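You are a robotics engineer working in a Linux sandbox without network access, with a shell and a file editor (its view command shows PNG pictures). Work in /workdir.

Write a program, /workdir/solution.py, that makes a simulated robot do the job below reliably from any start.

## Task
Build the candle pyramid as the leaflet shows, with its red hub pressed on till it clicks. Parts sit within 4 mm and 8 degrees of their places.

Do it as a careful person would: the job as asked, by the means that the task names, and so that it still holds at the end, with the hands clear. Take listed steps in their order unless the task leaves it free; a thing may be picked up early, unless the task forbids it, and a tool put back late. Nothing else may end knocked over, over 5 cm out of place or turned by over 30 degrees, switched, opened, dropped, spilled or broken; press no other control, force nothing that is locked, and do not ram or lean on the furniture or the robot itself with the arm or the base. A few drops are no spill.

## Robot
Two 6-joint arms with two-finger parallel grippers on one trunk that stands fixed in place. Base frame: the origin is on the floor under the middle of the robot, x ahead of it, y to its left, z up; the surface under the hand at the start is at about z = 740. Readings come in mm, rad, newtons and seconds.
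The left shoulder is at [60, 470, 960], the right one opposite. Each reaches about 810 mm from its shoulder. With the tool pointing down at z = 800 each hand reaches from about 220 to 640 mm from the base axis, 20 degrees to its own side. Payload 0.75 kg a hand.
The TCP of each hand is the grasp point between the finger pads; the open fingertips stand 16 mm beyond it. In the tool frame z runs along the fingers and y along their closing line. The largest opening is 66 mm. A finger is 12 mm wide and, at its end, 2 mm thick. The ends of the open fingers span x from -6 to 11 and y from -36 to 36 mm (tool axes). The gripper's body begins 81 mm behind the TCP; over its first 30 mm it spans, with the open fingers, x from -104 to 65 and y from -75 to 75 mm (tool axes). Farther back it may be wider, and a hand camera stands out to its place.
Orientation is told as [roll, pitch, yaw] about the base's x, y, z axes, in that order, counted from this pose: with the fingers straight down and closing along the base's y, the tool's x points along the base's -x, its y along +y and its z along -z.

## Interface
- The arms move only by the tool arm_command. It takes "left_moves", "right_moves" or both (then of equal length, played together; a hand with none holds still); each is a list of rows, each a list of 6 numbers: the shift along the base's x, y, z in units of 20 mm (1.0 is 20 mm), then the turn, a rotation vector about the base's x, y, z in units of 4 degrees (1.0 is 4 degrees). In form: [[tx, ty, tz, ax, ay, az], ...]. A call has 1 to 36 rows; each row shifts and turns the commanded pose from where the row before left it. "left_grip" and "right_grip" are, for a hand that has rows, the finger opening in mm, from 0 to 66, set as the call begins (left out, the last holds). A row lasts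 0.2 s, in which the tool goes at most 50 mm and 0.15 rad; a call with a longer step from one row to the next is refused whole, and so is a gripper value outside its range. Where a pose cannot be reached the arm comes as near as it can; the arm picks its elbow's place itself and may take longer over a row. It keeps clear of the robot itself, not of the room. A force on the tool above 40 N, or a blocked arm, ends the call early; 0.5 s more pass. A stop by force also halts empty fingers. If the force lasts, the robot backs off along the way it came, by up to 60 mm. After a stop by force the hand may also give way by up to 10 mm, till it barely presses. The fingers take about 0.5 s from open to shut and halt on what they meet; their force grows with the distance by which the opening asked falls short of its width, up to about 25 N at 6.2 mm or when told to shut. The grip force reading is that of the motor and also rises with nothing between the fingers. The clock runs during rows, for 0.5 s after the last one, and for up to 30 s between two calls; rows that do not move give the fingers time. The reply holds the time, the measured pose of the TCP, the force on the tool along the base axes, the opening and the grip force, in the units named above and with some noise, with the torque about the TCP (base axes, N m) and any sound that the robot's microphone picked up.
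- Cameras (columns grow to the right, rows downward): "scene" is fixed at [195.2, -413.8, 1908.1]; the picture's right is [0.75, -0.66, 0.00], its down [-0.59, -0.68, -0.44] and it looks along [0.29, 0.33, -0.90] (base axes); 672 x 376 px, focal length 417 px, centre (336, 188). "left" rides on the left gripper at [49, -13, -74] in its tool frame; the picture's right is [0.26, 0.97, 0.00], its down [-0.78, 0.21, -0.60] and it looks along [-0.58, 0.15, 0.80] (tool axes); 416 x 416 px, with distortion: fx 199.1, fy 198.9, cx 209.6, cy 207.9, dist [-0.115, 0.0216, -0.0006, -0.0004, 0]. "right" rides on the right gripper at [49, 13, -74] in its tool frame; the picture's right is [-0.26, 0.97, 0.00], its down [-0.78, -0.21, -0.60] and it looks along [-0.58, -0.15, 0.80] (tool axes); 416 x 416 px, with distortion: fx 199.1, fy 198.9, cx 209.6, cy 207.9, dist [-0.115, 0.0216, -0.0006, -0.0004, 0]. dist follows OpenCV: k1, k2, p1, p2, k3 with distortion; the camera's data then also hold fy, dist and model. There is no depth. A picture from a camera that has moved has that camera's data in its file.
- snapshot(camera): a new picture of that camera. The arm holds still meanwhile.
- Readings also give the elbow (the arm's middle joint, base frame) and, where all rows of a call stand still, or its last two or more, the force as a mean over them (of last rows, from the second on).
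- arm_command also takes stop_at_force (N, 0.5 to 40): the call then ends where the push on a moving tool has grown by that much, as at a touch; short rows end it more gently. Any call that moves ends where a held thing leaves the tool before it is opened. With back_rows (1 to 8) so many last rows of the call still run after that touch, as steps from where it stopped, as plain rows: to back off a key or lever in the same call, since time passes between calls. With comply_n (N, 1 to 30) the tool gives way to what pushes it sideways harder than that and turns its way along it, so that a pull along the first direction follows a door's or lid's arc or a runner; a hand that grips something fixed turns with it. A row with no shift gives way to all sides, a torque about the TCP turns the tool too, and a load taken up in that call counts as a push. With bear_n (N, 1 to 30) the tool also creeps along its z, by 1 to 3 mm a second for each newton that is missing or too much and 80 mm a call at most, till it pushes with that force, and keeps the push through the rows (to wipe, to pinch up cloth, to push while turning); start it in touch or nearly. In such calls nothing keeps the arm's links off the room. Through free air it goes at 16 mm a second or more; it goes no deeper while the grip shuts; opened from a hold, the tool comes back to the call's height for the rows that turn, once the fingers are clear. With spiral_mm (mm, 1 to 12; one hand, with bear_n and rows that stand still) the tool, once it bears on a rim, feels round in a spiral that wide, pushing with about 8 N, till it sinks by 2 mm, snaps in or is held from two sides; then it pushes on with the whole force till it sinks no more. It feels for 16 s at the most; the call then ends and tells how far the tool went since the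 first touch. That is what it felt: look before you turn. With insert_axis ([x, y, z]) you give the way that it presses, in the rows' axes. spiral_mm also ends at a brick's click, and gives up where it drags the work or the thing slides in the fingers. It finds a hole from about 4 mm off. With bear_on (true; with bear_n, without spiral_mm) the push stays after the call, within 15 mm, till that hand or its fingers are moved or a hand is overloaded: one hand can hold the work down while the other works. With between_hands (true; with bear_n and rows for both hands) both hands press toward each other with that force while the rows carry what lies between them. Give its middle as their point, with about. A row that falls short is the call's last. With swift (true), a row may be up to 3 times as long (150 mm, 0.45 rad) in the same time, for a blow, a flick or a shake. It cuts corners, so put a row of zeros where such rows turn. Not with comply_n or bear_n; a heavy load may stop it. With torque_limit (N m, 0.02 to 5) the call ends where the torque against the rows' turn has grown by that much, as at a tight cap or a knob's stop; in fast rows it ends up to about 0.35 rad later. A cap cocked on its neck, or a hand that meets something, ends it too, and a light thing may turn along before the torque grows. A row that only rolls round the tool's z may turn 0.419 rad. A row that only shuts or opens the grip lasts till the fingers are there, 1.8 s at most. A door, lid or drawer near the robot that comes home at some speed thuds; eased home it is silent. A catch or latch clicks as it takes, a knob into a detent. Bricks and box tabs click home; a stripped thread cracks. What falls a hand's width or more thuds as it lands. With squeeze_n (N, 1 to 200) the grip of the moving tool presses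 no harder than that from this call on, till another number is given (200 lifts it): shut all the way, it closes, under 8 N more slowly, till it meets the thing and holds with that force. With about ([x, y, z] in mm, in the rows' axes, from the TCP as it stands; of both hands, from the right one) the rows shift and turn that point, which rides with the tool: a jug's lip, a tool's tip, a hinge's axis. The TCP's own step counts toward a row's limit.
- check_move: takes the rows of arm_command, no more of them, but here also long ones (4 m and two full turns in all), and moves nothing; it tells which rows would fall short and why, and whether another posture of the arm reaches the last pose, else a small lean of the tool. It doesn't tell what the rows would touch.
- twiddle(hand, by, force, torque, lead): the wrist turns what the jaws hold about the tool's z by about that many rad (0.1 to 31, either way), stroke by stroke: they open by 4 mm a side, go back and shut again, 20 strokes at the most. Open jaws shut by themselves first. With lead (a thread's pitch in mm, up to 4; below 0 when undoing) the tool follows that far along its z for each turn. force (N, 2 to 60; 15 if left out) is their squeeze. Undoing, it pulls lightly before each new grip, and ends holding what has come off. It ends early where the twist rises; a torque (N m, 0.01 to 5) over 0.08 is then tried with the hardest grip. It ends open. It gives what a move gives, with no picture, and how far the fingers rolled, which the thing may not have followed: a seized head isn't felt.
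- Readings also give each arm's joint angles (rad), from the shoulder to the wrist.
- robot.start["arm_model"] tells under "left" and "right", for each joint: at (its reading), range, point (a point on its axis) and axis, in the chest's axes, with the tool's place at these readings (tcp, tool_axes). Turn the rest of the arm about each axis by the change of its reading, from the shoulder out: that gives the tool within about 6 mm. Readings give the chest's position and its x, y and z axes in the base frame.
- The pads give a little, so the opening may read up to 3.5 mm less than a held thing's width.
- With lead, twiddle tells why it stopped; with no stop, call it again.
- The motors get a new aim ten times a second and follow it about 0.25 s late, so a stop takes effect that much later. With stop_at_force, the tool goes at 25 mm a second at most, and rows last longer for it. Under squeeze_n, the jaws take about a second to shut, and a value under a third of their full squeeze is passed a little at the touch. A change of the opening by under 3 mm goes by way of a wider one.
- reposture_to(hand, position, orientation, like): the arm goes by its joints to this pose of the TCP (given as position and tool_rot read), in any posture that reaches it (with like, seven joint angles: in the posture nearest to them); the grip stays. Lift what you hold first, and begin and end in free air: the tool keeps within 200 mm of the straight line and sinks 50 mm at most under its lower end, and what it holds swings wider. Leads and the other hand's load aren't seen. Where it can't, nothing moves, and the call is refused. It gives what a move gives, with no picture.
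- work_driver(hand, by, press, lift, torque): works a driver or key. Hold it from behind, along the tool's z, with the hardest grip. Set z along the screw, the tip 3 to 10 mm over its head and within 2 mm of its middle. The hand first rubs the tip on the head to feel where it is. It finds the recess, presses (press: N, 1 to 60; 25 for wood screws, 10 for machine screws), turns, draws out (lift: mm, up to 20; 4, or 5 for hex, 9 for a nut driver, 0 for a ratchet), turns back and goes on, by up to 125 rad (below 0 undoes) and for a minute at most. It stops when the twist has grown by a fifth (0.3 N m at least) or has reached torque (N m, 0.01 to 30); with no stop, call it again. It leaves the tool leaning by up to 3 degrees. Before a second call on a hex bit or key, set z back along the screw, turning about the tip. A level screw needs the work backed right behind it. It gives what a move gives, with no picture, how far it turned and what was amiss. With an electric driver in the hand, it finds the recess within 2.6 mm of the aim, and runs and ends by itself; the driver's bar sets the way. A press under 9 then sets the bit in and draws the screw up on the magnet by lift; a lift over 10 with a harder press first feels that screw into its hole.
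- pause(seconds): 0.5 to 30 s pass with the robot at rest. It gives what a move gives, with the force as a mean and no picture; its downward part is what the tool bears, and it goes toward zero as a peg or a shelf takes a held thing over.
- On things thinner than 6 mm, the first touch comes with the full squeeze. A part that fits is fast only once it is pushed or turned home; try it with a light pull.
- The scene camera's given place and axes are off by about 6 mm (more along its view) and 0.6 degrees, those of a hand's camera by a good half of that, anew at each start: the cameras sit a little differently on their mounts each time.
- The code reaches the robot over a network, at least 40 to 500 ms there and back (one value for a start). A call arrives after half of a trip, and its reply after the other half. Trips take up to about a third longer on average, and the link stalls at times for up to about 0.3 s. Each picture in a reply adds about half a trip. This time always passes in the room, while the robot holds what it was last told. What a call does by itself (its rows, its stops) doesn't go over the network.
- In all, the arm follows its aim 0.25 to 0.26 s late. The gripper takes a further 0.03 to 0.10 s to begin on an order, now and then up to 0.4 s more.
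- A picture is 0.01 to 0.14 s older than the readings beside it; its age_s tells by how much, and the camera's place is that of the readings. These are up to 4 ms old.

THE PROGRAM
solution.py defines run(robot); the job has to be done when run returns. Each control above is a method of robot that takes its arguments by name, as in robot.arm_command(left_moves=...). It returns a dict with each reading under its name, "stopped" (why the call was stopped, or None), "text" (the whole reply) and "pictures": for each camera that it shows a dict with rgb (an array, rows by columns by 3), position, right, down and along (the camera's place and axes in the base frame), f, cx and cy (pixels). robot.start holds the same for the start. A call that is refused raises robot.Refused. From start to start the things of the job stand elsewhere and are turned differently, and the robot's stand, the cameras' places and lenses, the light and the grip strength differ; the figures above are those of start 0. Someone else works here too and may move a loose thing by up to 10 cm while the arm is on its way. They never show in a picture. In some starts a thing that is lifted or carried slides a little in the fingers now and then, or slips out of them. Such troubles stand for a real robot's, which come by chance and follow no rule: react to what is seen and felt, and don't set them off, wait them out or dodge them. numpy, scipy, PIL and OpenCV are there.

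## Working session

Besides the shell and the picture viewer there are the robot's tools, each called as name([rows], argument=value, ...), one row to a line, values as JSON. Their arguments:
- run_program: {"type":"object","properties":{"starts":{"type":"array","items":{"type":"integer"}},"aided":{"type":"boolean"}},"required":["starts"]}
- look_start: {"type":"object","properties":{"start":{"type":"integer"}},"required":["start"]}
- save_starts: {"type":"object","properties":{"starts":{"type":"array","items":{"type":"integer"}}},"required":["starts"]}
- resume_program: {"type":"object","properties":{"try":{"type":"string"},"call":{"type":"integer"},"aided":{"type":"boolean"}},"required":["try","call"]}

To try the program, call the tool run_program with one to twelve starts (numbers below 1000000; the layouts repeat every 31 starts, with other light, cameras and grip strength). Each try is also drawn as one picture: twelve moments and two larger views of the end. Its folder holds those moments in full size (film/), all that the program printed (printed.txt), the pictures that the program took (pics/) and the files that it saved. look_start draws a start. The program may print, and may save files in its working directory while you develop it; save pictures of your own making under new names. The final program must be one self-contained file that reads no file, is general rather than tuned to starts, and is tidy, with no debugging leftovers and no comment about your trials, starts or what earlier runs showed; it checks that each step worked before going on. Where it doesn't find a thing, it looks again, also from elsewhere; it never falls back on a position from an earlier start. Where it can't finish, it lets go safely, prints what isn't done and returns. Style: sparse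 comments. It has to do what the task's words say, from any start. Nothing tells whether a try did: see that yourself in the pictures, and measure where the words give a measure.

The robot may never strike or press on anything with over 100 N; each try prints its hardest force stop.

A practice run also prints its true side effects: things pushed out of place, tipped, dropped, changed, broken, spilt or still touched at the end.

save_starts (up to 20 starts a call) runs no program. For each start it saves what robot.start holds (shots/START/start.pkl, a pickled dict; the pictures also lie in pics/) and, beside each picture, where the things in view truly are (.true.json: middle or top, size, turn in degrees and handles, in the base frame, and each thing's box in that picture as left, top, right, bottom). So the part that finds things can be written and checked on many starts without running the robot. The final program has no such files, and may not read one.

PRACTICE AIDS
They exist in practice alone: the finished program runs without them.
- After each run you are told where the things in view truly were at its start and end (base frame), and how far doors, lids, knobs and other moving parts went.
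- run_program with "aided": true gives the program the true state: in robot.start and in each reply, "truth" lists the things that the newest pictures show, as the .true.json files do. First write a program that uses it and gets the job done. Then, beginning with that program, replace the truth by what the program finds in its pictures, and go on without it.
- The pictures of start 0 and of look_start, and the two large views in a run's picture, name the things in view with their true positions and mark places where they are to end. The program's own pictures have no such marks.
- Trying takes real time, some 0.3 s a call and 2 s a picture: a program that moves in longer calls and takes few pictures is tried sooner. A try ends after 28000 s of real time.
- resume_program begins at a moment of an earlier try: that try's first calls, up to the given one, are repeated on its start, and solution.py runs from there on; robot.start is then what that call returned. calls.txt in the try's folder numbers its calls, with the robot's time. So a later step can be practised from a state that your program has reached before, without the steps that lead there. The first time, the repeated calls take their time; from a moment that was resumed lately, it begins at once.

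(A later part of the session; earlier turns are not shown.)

```bash
cd /workdir && for r in 224 227; do echo == $r; awk '/sits hub/{f=1} f' runs/030_start$r/out.txt | grep -v '== check\| far \| over \|at grip\|closed\|pushed\|lifted' | sed 's/np\.[a-z0-9]*//g;s/  */ /g' | cut -c1-150 | uniq | tail -52 | head -44; done; grep -h "shov\|down\|site" runs/030_start227/out.txt | head
```

```text
== 224
681 vane [(4.94, 'left', 0)]
681 take [323. 444. 756.] 36.73 grip [12. 0. 5.] 30.0
719 retraced vane [ 0. 0. 0. -0.78 -0.37 61.99] [-0.5 0.81 0.3 0.22 -0.64 -2.37] 90 0.01 0.92
720 retraced vane [ 0. 0. 0. 0.62 0.17 -52. ] [-1.71 2.5 0.46 0.05 0.1 -8.47] 71 0.0 1.02
725 sits vane after 2 [0.02 0.13 0.78] 1.68 0.4
725 vane []
735 put down vane 3.66 [245. 424. 756.] 36.0
750 vane [(4.39, 'left', 60)]
756 retraced vane [ 0. 0. 0. -0.29 -2.5 65.95] [-2.12 -1.66 0.19 0.55 -0.34 -5.47] 44 0.09 0.99
756 turned right 60.0 [ -0.3 0.02 0.07 1.14 -2.29 111.6 ]
756 vane []
772 put down vane 3.78 [363. 116. 756.] 36.0
783 vane [(2.24, 'right', 0), (2.61, 'right', 0), (2.58, 'right', 0)]
783 take [363. 119. 756.] 35.96 grip [3. 0. 5.] 15.0
810 retraced vane [ 0. 0. 0. 0.14 1.49 -31.96] [-13.03 -0.02 0.25 0.57 -0.39 1.74] 53 0.0 0.83
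827 retraced vane [0. 0. 0. 0. 0. 0.] [-1.94 -3.78 0.05 -0.15 -0.01 0.11] 53 0.13 1.02
880 sits vane after 6 [-0.34 0.24 0.79] 1.94 0.4
880 vane []
895 put down vane 3.8 [374. 411. 756.] 36.0
909 vane [(3.94, 'left', 0)]
909 take [377. 411. 756.] 38.6 grip [12. 0. 5.] 30.0
949 sits vane after 1 [0.14 0.34 0.82] 1.82 0.4
949 vane []
960 lost vane [575. -5. 755.]
960 left discover 0.8s [] unsure va-0.1
vane: the vane is not where it was; trying again
969 scene discover 0.0s [] unsure va0.0
971 right discover 0.8s [('vane', 20, 582, -2, 0.96)] unsure 
971 vane []
976 down [-5. 3.1 4.8] [3.9 0.32 2.46]
977 shoved [-11.8 13.1 6.7] [ -6.03 -50.64 -0. ] [ 3.31 -39.31 2. ]
978 lost vane [578. -37. 745.]
981 scene discover 0.0s [] unsure va-0.0
983 right discover 0.0s [] unsure 
983 vane []
vane: out of reach; trying again
985 vane []
vane: out of reach; trying again
987 vane []
vane: out of reach; trying again
989 vane []
vane: out of reach; trying again
991 vane []
vane: out of reach; trying again
== 227
588 sits hub after 1 [-0.41 -0.41 0.3 ] 0.27 0.8
588 vane [(2.47, 'left', 0), (1.19, 'left', 0), (1.23, 'left', 0), (2.9, 'left', 0)]
588 take [518. 223. 765.] 2.71 grip [3. 0. 5.] 45.0
628 sits vane after 1 [-0.03 -0.45 0.37] 1.36 0.4
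628 vane [(2.56, 'left', 0), (3.56, 'left', 0), (4.7, 'left', -20), (3.02, 'left', 0)]
628 take [517. 423. 765.] 2.81 grip [12. 0. 5.] 15.0
663 sits vane after 1 [ 0.34 -0.27 0.33] 1.85 0.4
663 vane [(3.06, 'left', -60), (3.29, 'left', 0), (4.38, 'left', -20), (2.93, 'left', 0)]
663 take [517. 323. 765.] 3.13 grip [12. 0. 5.] 15.0
702 sits vane after 1 [ 0.03 -0.1 0.53] 1.31 0.4
702 vane []
716 put down vane 3.6 [435. 445. 756.] 36.0
728 vane [(3.68, 'left', -60), (2.94, 'left', 0), (4.11, 'left', 80)]
728 take [437. 444. 756.] 36.66 grip [12. 0. 5.] 30.0
770 sits vane after 1 [-0.08 0.2 1.05] 1.98 0.4
770 vane []
787 put down vane 4.52 [426. 405. 756.] 36.0
796 vane [(3.46, 'left', 80), (3.35, 'left', -80)]
802 turned left -80.0 [ 0.24 0.83 -0.16 -1.51 1.37 -77.3 ]
802 vane [(3.72, 'left', 0), (2.65, 'left', 0)]
802 take [427. 402. 755.] 35.98 grip [12. 0. 5.] 30.0
839 sits vane after 1 [0.03 0.32 0.61] 2.02 0.4
839 vane []
vane: out of reach; trying again
841 vane []
vane: out of reach; trying again
843 vane []
vane: out of reach; trying again
845 vane []
vane: out of reach; trying again
847 vane []
vane: out of reach; trying again
849 vane []
vane: out of reach; trying again
851 vane []
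vane: out of reach; trying again
853 vane []
vane: out of reach; trying again
855 vane []
vane: out of reach; trying again
Not in place: 1 x vane
cpu 174.926636223 calls 859
17 site [503.   9. 740.] 3.14 [(1.0, array([430.,   0.]))]
35 put down base 1.48 [430.   0. 740.] 0.0
45 site [431.  -0. 741.] 0.98 []
716 put down vane 3.6 [435. 445. 756.] 36.0
787 put down vane 4.52 [426. 405. 756.] 36.0
```

```bash
cd /workdir; ls; wc -l src/*; ls runs | tail -30
```

```text
__pycache__
an1.py
an2.py
an3.py
an4.py
an5.py
ba.py
basepos.py
build.py
cal_005_start0.pkl
cal_007_start3.pkl
cal_007_start40.pkl
cal_007_start52.pkl
cal_011_start5.pkl
cal_011_start7.pkl
col.py
col_012_start62.npz
col_012_start81.npz
col_013_start109.npz
col_013_start110.npz
col_013_start113.npz
col_013_start116.npz
col_013_start97.npz
colours.txt
cstat.py
dev.py
devrun.py
e1.py
e2.py
e3.py
e4.py
e5.py
e6.py
ed.py
ev1.py
ev2.py
ev3.py
f.sh
fa.sh
fake.py
fill.py
final.py
full.py
g2.pkl
jl.py
jl2.py
kin.py
lay.py
lay.txt
lay2.py
lean.py
mkcal.py
mkworld.py
mont.py
near_014_start0.npz
near_014_start2.npz
near_015_start2.npz
near_016_start0.npz
near_016_start2.npz
near_017_start0.npz
near_017_start2.npz
near_021_start0.npz
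near_022_start0.npz
o.sh
p1.py
p2.py
p3.py
p4.py
p5.py
pf.py
pics
rep.py
runs
sh.py
shots
sim0.py
solution.py
src
src_024
src_030
src_bak1
src_bak2
stab.py
start0
t1.py
t10.py
t11.py
t12.py
t13.py
t14.py
t15.py
t16.py
t17.py
t18.py
t19.py
t2.py
t20.py
t21.py
t22.py
t23.py
t24.py
t25.py
t26.py
t27.py
t28.py
t29.py
t3.py
t30.py
t31.py
t32.py
t33.py
t34.py
t35.py
t36.py
t37.py
t38.py
t39.py
t4.py
t40.py
t41.py
t42.py
t43.py
t44.py
t45.py
t46.py
t47.py
t48.py
t49.py
t5.py
t50.py
t51.py
t52.py
t53.py
t54.py
t55.py
t6.py
t7.py
t8.py
t9.py
tr.py
train.py
turns.py
v
xlib.py
zo.py
zz.py
   149 src/a_math.py
   173 src/b_shape.py
    84 src/c_parts.py
   286 src/d_vision.py
   241 src/e_filter.py
   148 src/f_detect.py
   210 src/g_world.py
   321 src/h_motion.py
   334 src/i_plan.py
   272 src/j_handle.py
   235 src/k_build.py
  2453 total
027_start148
027_start149
027_start150
027_start151
027_start152
027_start153
027_start154
027_start158
028_start172
028_start175
029_start186
029_start188
029_start189
029_start194
029_start195
029_start197
029_start200
029_start204
030_start218
030_start221
030_start222
030_start224
030_start227
030_start228
030_start229
030_start234
030_start236
030_start240
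030_start243
030_start246
```

```bash
cd /workdir; cat src/a_math.py src/b_shape.py src/c_parts.py
```

```text
"""Builds the candle pyramid with two soft arms.

Every part has a 3D model whose outline is fitted to the pictures.  One Kalman filter holds the poses of all parts
and the errors of both arms, so each picture also calibrates the robot.  While one hand sets a part, the other
watches from the side.
"""
import contextlib
import functools
import itertools

import cv2
import numpy as np
from scipy.spatial import ConvexHull

DEG = np.pi / 180
EX, EY, EZ = np.eye(3)
TABLE_Z = 740.0
HANDS = ("left", "right")
OTHER = {"left": "right", "right": "left"}
norm = np.linalg.norm
cv2.setNumThreads(1)


# ---------------------------------------------------------------- poses

def vec(*values):
    return np.array(values, float)


def unit(v):
    return v / max(norm(v), 1e-12)


def cross(a, b):
    return vec(a[1] * b[2] - a[2] * b[1], a[2] * b[0] - a[0] * b[2], a[0] * b[1] - a[1] * b[0])


def skew(v):
    return np.array([[0, -v[2], v[1]], [v[2], 0, -v[0]], [-v[1], v[0], 0]], float)


def rot(w):
    return cv2.Rodrigues(np.asarray(w, float))[0]


def rotvec(R):
    w = vec(R[2, 1] - R[1, 2], R[0, 2] - R[2, 0], R[1, 0] - R[0, 1]) / 2
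    s, c = norm(w), (np.trace(R) - 1) / 2
    if s < 1e-4 and c < 0:
        return cv2.Rodrigues(np.ascontiguousarray(R))[0].ravel()
    return w * (np.arctan2(s, c) / s if s > 1e-12 else 1.0)


def spin(axis, a):
    """Rotation matrices about a coordinate axis, for one angle or many."""
    j, k = (axis + 1) % 3, (axis + 2) % 3
    R = np.zeros(np.shape(a) + (3, 3))
    R[..., axis, axis] = 1
    R[..., j, j] = R[..., k, k] = np.cos(a)
    R[..., k, j] = np.sin(a)
    R[..., j, k] = -R[..., k, j]
    return R


def rot_x(a):
    return spin(0, a)


def rot_y(a):
    return spin(1, a)


def rot_z(a):
    return spin(2, a)


def wrap(a, period=2 * np.pi):
    return (a + period / 2) % period - period / 2


def heading(v):
    return np.arctan2(v[1], v[0])


def level(a):
    return np.stack([np.cos(a), np.sin(a), 0 * a], -1)


def angle_between(a, b):
    return np.arctan2(norm(cross(a, b)), a @ b)


def turn_onto(a, b):
    return rot(unit(cross(a, b)) * angle_between(a, b))


class Pose:
    """One rigid pose, or an array of them."""
    __slots__ = ("p", "R")

    def __init__(self, p=(0, 0, 0), R=None):
        self.p = np.array(p, float)
        self.R = np.eye(3) if R is None else R
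        if self.p.ndim > 1 or self.R.ndim > 2:
            count = np.broadcast_shapes(self.p.shape[:-1], self.R.shape[:-2])
            self.p, self.R = np.broadcast_to(self.p, count + (3,)), np.broadcast_to(self.R, count + (3, 3))

    def __mul__(self, other):
        return Pose(self.p + (self.R @ other.p[..., None])[..., 0], self.R @ other.R)

    def __getitem__(self, index):
        return Pose(self.p[index], self.R[index])

    def __call__(self, points):
        return np.asarray(points, float) @ self.R.swapaxes(-1, -2) + (self.p[..., None, :] if self.p.ndim > 1 else self.p)

    def flat(self):
        return Pose(self.p.reshape(-1, 3), self.R.reshape(-1, 3, 3))

    def inv(self):
        return Pose(-(self.p[..., None, :] @ self.R)[..., 0, :], self.R.swapaxes(-1, -2))

    def local(self, points):
        return (np.asarray(points, float) - self.p) @ self.R

    def shifted(self, d):
        return Pose(self.p + d, self.R)

    def moved(self, twist):
        return Pose(self.p + twist[:3], rot(twist[3:]) @ self.R)

    def twist_to(self, other):
        return np.concatenate([other.p - self.p, rotvec(other.R @ self.R.T)])

    def tilt(self):
        return angle_between(self.R[:, 2], EZ)


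def lever(arm):
    """Carries a twist to a point that lies `arm` away."""
    M = np.eye(6)
    M[:3, 3:] = -skew(arm)
    return M


def in_axes(R):
    M = np.zeros((6, 6))
    M[:3, :3] = M[3:, 3:] = R
    return M


# ---------------------------------------------------------------- solids

TABLE, WOOD, DARK, BRASS, CREAM, RED, GREEN, RACK, BLACK, PALE, ANY = range(11)


class Lathe:
    """A solid of revolution; the profile lists (radius, height, material from here on), anticlockwise."""

    def __init__(self, profile, xy=(0, 0)):
        rows, material = [], None
        for row in profile:
            material = row[2] if len(row) > 2 else material
            rows.append((row[0], row[1], material))
        self.r, self.z, material = np.array(rows, float).T
        self.material = material[:-1].astype(int)
        self.origin = vec(*xy, 0)
        self.dr, self.dz = np.diff(self.r), np.diff(self.z)
        self.flat = np.abs(self.dz) < 1e-6
        self.slope = self.dr / np.where(self.flat, 1, self.dz)
        self.centre = self.origin + EZ * (self.z.min() + self.z.max()) / 2
        self.radius = np.hypot(self.r, self.z - self.centre[2]).max()

    def cast(self, eye, rays):
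        o = eye - self.origin
        dx, dy, dz = rays[:, :1], rays[:, 1:2], rays[:, 2:]
        r_eye = self.r[:-1] + self.slope * (o[2] - self.z[:-1])
        a = dx * dx + dy * dy - (self.slope * dz) ** 2
        b = o[0] * dx + o[1] * dy - r_eye * self.slope * dz
        c = o[0] ** 2 + o[1] ** 2 - r_eye ** 2
        with np.errstate(all="ignore"):
            t = c / (np.sign(self.dz) * np.sqrt(b * b - a * c) - b)
            s = (o[2] + t * dz - self.z[:-1]) / self.dz
            f = self.flat
            if f.any():
                t[:, f] = tf = (self.z[:-1][f] - o[2]) / dz
                s[:, f] = (np.hypot(o[0] + tf * dx, o[1] + tf * dy) - self.r[:-1][f]) / self.dr[f]
            t = np.where((s >= 0) & (s <= 1) & (t > 1), t, np.inf)
        return t.min(1), self.material[t.argmin(1)]

    def edges(self, eye, step):
        o = eye - self.origin
        rho, phi = np.hypot(o[0], o[1]) + 1e-9, heading(o)
        need = self.dz * self.r[:-1] + self.dr * (o[2] - self.z[:-1])
        points, tangents = [], []
        for i in np.flatnonzero(np.abs(need) < np.abs(self.dz) * rho):
            n = max(1, round(np.hypot(self.dr[i], self.dz[i]) / step))
            s = (np.arange(n)[:, None] + 0.5) / n
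            half = np.arccos(need[i] / (self.dz[i] * rho))
            for out in (level(phi + half), level(phi - half)):
                along = out * self.dr[i] + EZ * self.dz[i]
                points.append(out * self.r[i] + EZ * self.z[i] + s * along)
                tangents.append(np.broadcast_to(along, (n, 3)))
        last = len(self.dz) - 1
        for i in np.flatnonzero(self.r > 0.8):
            n = max(12, int(2 * np.pi * self.r[i] / step))
            a = np.arange(n) * 2 * np.pi / n
            below, above = max(i - 1, 0), min(i, last)
            front = [self.dz[k] * rho * np.cos(a) > need[k] for k in (below, above)]
            plain = below != above and self.material[below] == self.material[above]
            a = a[front[0] ^ front[1] if plain else front[0] | front[1]] + phi
            c, s = np.cos(a), np.sin(a)
            points.append(np.stack([self.r[i] * c, self.r[i] * s, 0 * a + self.z[i]], 1))
            tangents.append(np.stack([-s, c, 0 * a], 1))
        return np.concatenate(points) + self.origin, np.concatenate(tangents)

    def distance(self, points):
        d = points - self.origin
        r, z = np.hypot(d[:, :1], d[:, 1:2]) - self.r[:-1], d[:, 2:] - self.z[:-1]
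        s = np.clip((r * self.dr + z * self.dz) / (self.dr ** 2 + self.dz ** 2), 0, 1)
        gap = np.hypot(r - s * self.dr, z - s * self.dz).min(1)
        inside = (((z > 0) != (z > self.dz)) & (r < self.slope * z)).sum(1) % 2 == 1
        return np.where(inside, -gap, gap)

    def corners(self):
        ring = np.array([level(a) for a in np.arange(12) * np.pi / 6])
        return np.concatenate([ring * r + EZ * z for r, z in zip(self.r, self.z)]) + self.origin


class Convex:
    def __init__(self, points, material):
        self.points = np.array(points, float)
        hull = ConvexHull(self.points)
        _, first, face = np.unique(hull.equations.round(3) + 0.0, axis=0, return_index=True, return_inverse=True)
        face = face.ravel()
        self.normals, self.offsets = hull.equations[first, :3], hull.equations[first, 3]
        lines = [(np.delete(tri, k), (face[i], face[j])) for i, tri in enumerate(hull.simplices)
                 for k, j in enumerate(hull.neighbors[i]) if face[i] < face[j]]
        self.ends = self.points[np.array([line[0] for line in lines])]
        self.faces = np.array([line[1] for line in lines])
        self.material = material
        self.centre = (self.points.min(0) + self.points.max(0)) / 2
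        self.radius = norm(self.points - self.centre, axis=1).max()

    def cast(self, eye, rays):
        rate = rays @ self.normals.T
        with np.errstate(all="ignore"):
            t = -(self.normals @ eye + self.offsets) / rate
        enter, leave = np.where(rate < 0, t, -np.inf).max(1), np.where(rate > 0, t, np.inf).min(1)
        return np.where((enter <= leave) & (enter > 0), enter, np.inf), np.full(len(rays), self.material)

    def edges(self, eye, step):
        front = (self.normals @ eye + self.offsets > 0)[self.faces]
        ends = self.ends[front[:, 0] ^ front[:, 1]]
        along = ends[:, 1] - ends[:, 0]
        count = np.round(norm(along, axis=1) / step + 0.2).astype(int)
        line = np.repeat(np.arange(len(ends)), count)
        s = (np.arange(len(line)) - (np.cumsum(count) - count)[line] + 0.5) / count[line]
        return ends[line, 0] + s[:, None] * along[line], along[line]

    def distance(self, points):
        return (points @ self.normals.T + self.offsets).max(1)

    def corners(self):
        return self.points


def box(x, y, z, material, pose=Pose()):
    return Convex(pose(list(itertools.product(x, y, z))), material)


def spot(radius, z, xy=(0, 0), material=DARK):
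    return Lathe([(radius, z + 0.05, material), (0, z + 0.05)], xy)


class Shape:
    def __init__(self, *pieces):
        self.pieces = pieces
        self.materials = {int(m) for piece in pieces for m in np.ravel(piece.material)}
        self.corners = np.concatenate([piece.corners() for piece in pieces])
        self.centre = (self.corners.min(0) + self.corners.max(0)) / 2
        self.radius = norm(self.corners - self.centre, axis=1).max() * 1.02

    def skin(self):
        """Points spread over the surface."""
        eyes = self.centre + 1000 * np.array([*itertools.product((-1, 1), repeat=3), EX, EY, EZ])
        points = np.concatenate([piece.edges(eye, 4)[0] for piece in self.pieces for eye in eyes])
        return points[np.unique((points / 7).round(), axis=0, return_index=True)[1]]

    def distance(self, points, limit):
        """Distance of each point from the solid, exact up to its limit."""
        result = limit.copy()
        for piece in self.pieces:
            near = np.flatnonzero(norm(points - piece.centre, axis=1) - piece.radius < result)
            if len(near):
                result[near] = np.minimum(result[near], piece.distance(points[near]))
        return result


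def passes(ball, eye, rays):
    d = ball.centre - eye
    gap = d @ d - ball.radius ** 2
    return np.flatnonzero(rays @ d > (np.sqrt(gap) if gap > 0 else -np.inf))


def cast(scene, eye, rays):
    """Distance, scene index and material that each unit ray meets first; the scene lists (shape, pose)."""
    depth = np.full(len(rays), np.inf)
    owner, material = np.full(len(rays), -1), np.full(len(rays), ANY)
    for k, (shape, pose) in enumerate(scene):
        o, local = pose.local(eye), rays @ pose.R
        near = passes(shape, o, local)
        local = local[near]
        for piece in shape.pieces if len(near) else ():
            some = passes(piece, o, local)
            if len(some):
                t, m = piece.cast(o, local[some])
                nearer = t < depth[near[some]]
                hit = near[some][nearer]
                depth[hit], owner[hit], material[hit] = t[nearer], k, m[nearer]
    return depth, owner, material


# ---------------------------------------------------------------- the parts (mm, z up as they stand)

PIXEL_ORIGIN = -0.5


def ring(radius, first, count=3):
    return [radius * level(first * DEG + 2 * np.pi * k / count)[:2] for k in range(count)]


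PILLAR_HOLES, CUPS = ring(70, 90), ring(79.5, 30)
BASE = Shape(
    Lathe([(0, 0, WOOD), (97, 0), (100, 3), (100, 14.5), (96, 20), (0, 20)]),
    Lathe([(8.8, 20, BRASS), (8.8, 40), (5.4, 40, DARK), (0, 40)]),
    *[spot(4, 20, xy) for xy in PILLAR_HOLES],
    *[Lathe([(15.3, 20, BRASS), (16, 22), (9.3, 22), (9.3, 36.5), (7.5, 36.5, DARK), (0, 36.5)], xy) for xy in CUPS])
PILLAR = Shape(Lathe([(0, 0, CREAM), (2.4, 0), (3.9, 3), (3.9, 12), (8, 12), (8, 31), (7.1, 35), (7.1, 80), (7.9, 81, RED), (7.9, 93, CREAM),
                      (7.1, 94), (7.1, 139), (8, 143), (8, 162), (3.9, 162), (3.9, 171), (2.4, 174), (0, 174)]))
YOKE = Shape(
    Lathe([(0, 0, GREEN), (15.6, 0), (15.6, 10), (6.8, 10, DARK), (0, 10)]),
    *[Lathe([(0, 0, GREEN), (11.8, 0), (11.8, 10), (5.9, 10, DARK), (0, 10)], xy) for xy in PILLAR_HOLES],
    *[box((12, 62), (-6.8, 6.8), (0.5, 9.4), GREEN, Pose(R=rot_z(heading(xy)))) for xy in PILLAR_HOLES])
TREE_HOLES = ring(34, 0)
TURNTABLE = Shape(
    Lathe([(0, 0, BRASS), (3, 0), (3.8, 1), (3.8, 24), (0, 24)]),
    Lathe([(0, 24, CREAM), (52, 24), (52, 27, RED), (52, 33.7, CREAM), (52, 37), (0, 37)]),
    Lathe([(0, 37, CREAM), (7, 37), (7, 101.5), (6, 104), (7.3, 116), (4.7, 124.4), (0, 124.4)]),
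    Lathe([(0, 124.4, BRASS), (3.7, 124.4), (3.7, 196), (2.3, 196), (2.3, 205), (1, 208), (0, 208)]),
    *[spot(7.2, 37, xy) for xy in TREE_HOLES])
TREE = Shape(Lathe([(0, 0, CREAM), (5.8, 0), (6.8, 1), (6.8, 16, GREEN), (14, 16), (14, 23.6), (6.5, 34), (11, 34), (4, 47.5), (8, 47.5),
                    (0.6, 64), (0, 64)]))
CANDLE = Shape(Lathe([(0, 0, RED), (6.1, 0), (7, 1.3), (7, 68), (2.9, 75), (0, 75)]))
SLOTS = [Pose(R=rot_z(k * np.pi / 3)) * Pose((21.1, 0, 28)) for k in range(6)]
HUB = Shape(Lathe([(0, 0, RED), (29, 0), (32, 2.2), (32, 26.8), (31.3, 28), (0, 28)]),
            *[box((-4.55, 4.55), (-3.05, 3.05), (-0.1, 0.05), DARK, slot) for slot in SLOTS])
VANE = Shape(
    box((-5.7, 38.5), (-4.3, 4.3), (0, 9.2), CREAM), box((-4.4, 4.4), (-2.95, 2.95), (-16.4, 0), CREAM),
    Convex(Pose((0, 0, 4.8), rot_x(35 * DEG))([(x, side * y, z) for x, y in ((33.3, 5.8), (102.6, 21.2), (107.1, 19.6), (110.3, 15.3))
                                               for side in (-1, 1) for z in (-1.25, 1.25)]), CREAM))
RACKS = {kind: Shape(box((-x / 2, x / 2), (-y / 2, y / 2), (0, z), RACK))
         for kind, x, y, z in (("pillar", 252, 64, 26), ("candle", 296, 44, 16), ("vane", 300, 53, 24))}
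ROW_MIDDLES = dict(pillar=-55.3, candle=-80.0)
LEAFLET = Shape(box((0, 3), (-210, 210), (0, 297), PALE, Pose(R=rot_y(30 * DEG))))


PAD = vec(3.3, 0, 16)


@functools.lru_cache(16)
def fingers(width):
    blade = vec((-1.5, 0, 16), (8.05, 0, 16), (-1.5, 2.55, 16), (8.05, 2.55, 16),
                (-21.9, 5.7, -40), (19.5, 5.7, -40), (-21.9, 26.7, -40), (19.5, 26.7, -40))
    return Shape(*[Convex((blade + EY * width / 2) * (1, side, 1), BLACK) for side in (-1, 1)])


@functools.lru_cache(16)
def hand_body(width):
    root = vec((-22.5, 5, -39), (21, 5, -39), (-22.5, 27, -39), (21, 28, -39),
               (-30, 6, -56), (29, 6, -52), (-30, 30, -56), (29, 31, -52),
               (-28, 6, -74), (24, 6, -74), (-28, 29, -74), (24, 29, -74))
    return Shape(*[Convex((root + EY * width / 2) * (1, side, 1), BLACK) for side in (-1, 1)],
                 box((-30, 22), (-77, 77), (-97, -72), BLACK), box((-36, 22), (-30, 30), (-230, -97), BLACK),
                 box((-114, -36), (-25, 25), (-136, -97), BLACK))


@functools.lru_cache(16)
def hand_balls(width):
    """The gripper as balls (x, y, z, radius), with a margin that grows away from the fingertips."""
    balls = [(52, y, -79, 19) for y in (-13, 13)] + [(32, 0, -86, 14), (-52, 0, -124, 18), (-10, 0, -115, 38), (-10, 0, -152, 42)]
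    balls += [(x, y, -84, 19) for x in (-17, 8) for y in np.linspace(-64, 64, 7)]
    balls += [(x, y, -116, 24) for x in (-97, -76) for y in (-11, 11)]
    for back in (1.8, 7, 14, 24, 36, 51, 68):
        r = min(1.4 + 0.18 * back, 14)
        balls += [(x, side * (width / 2 + min(0.1 * back, 6) + r), 16 - back, r) for side in (-1, 1)
                  for x in np.linspace(-1.5 - 0.365 * back + 0.8 * r, 8.05 + 0.25 * back - 0.8 * r, 3)]
    return np.array(balls)


CAMERA_BODY = Shape(box((26, 70), (-34, 34), (-104, -62), BLACK))
UPPER_LINK, LOWER_LINK = Shape(box((-45, 45), (-45, 45), (0, 345), BLACK)), Shape(box((-42, 42), (-42, 42), (-100, 300), BLACK))
STAND_EDGE = 178, 838
STAND = Shape(box((-400, STAND_EDGE[0]), (-640, 640), (TABLE_Z, STAND_EDGE[1]), ANY),
              *[Lathe([(0, 836, ANY), (105, 836), (75, 900), (60, 1010), (0, 1010)], (60, y)) for y in (-470, 470)])
```

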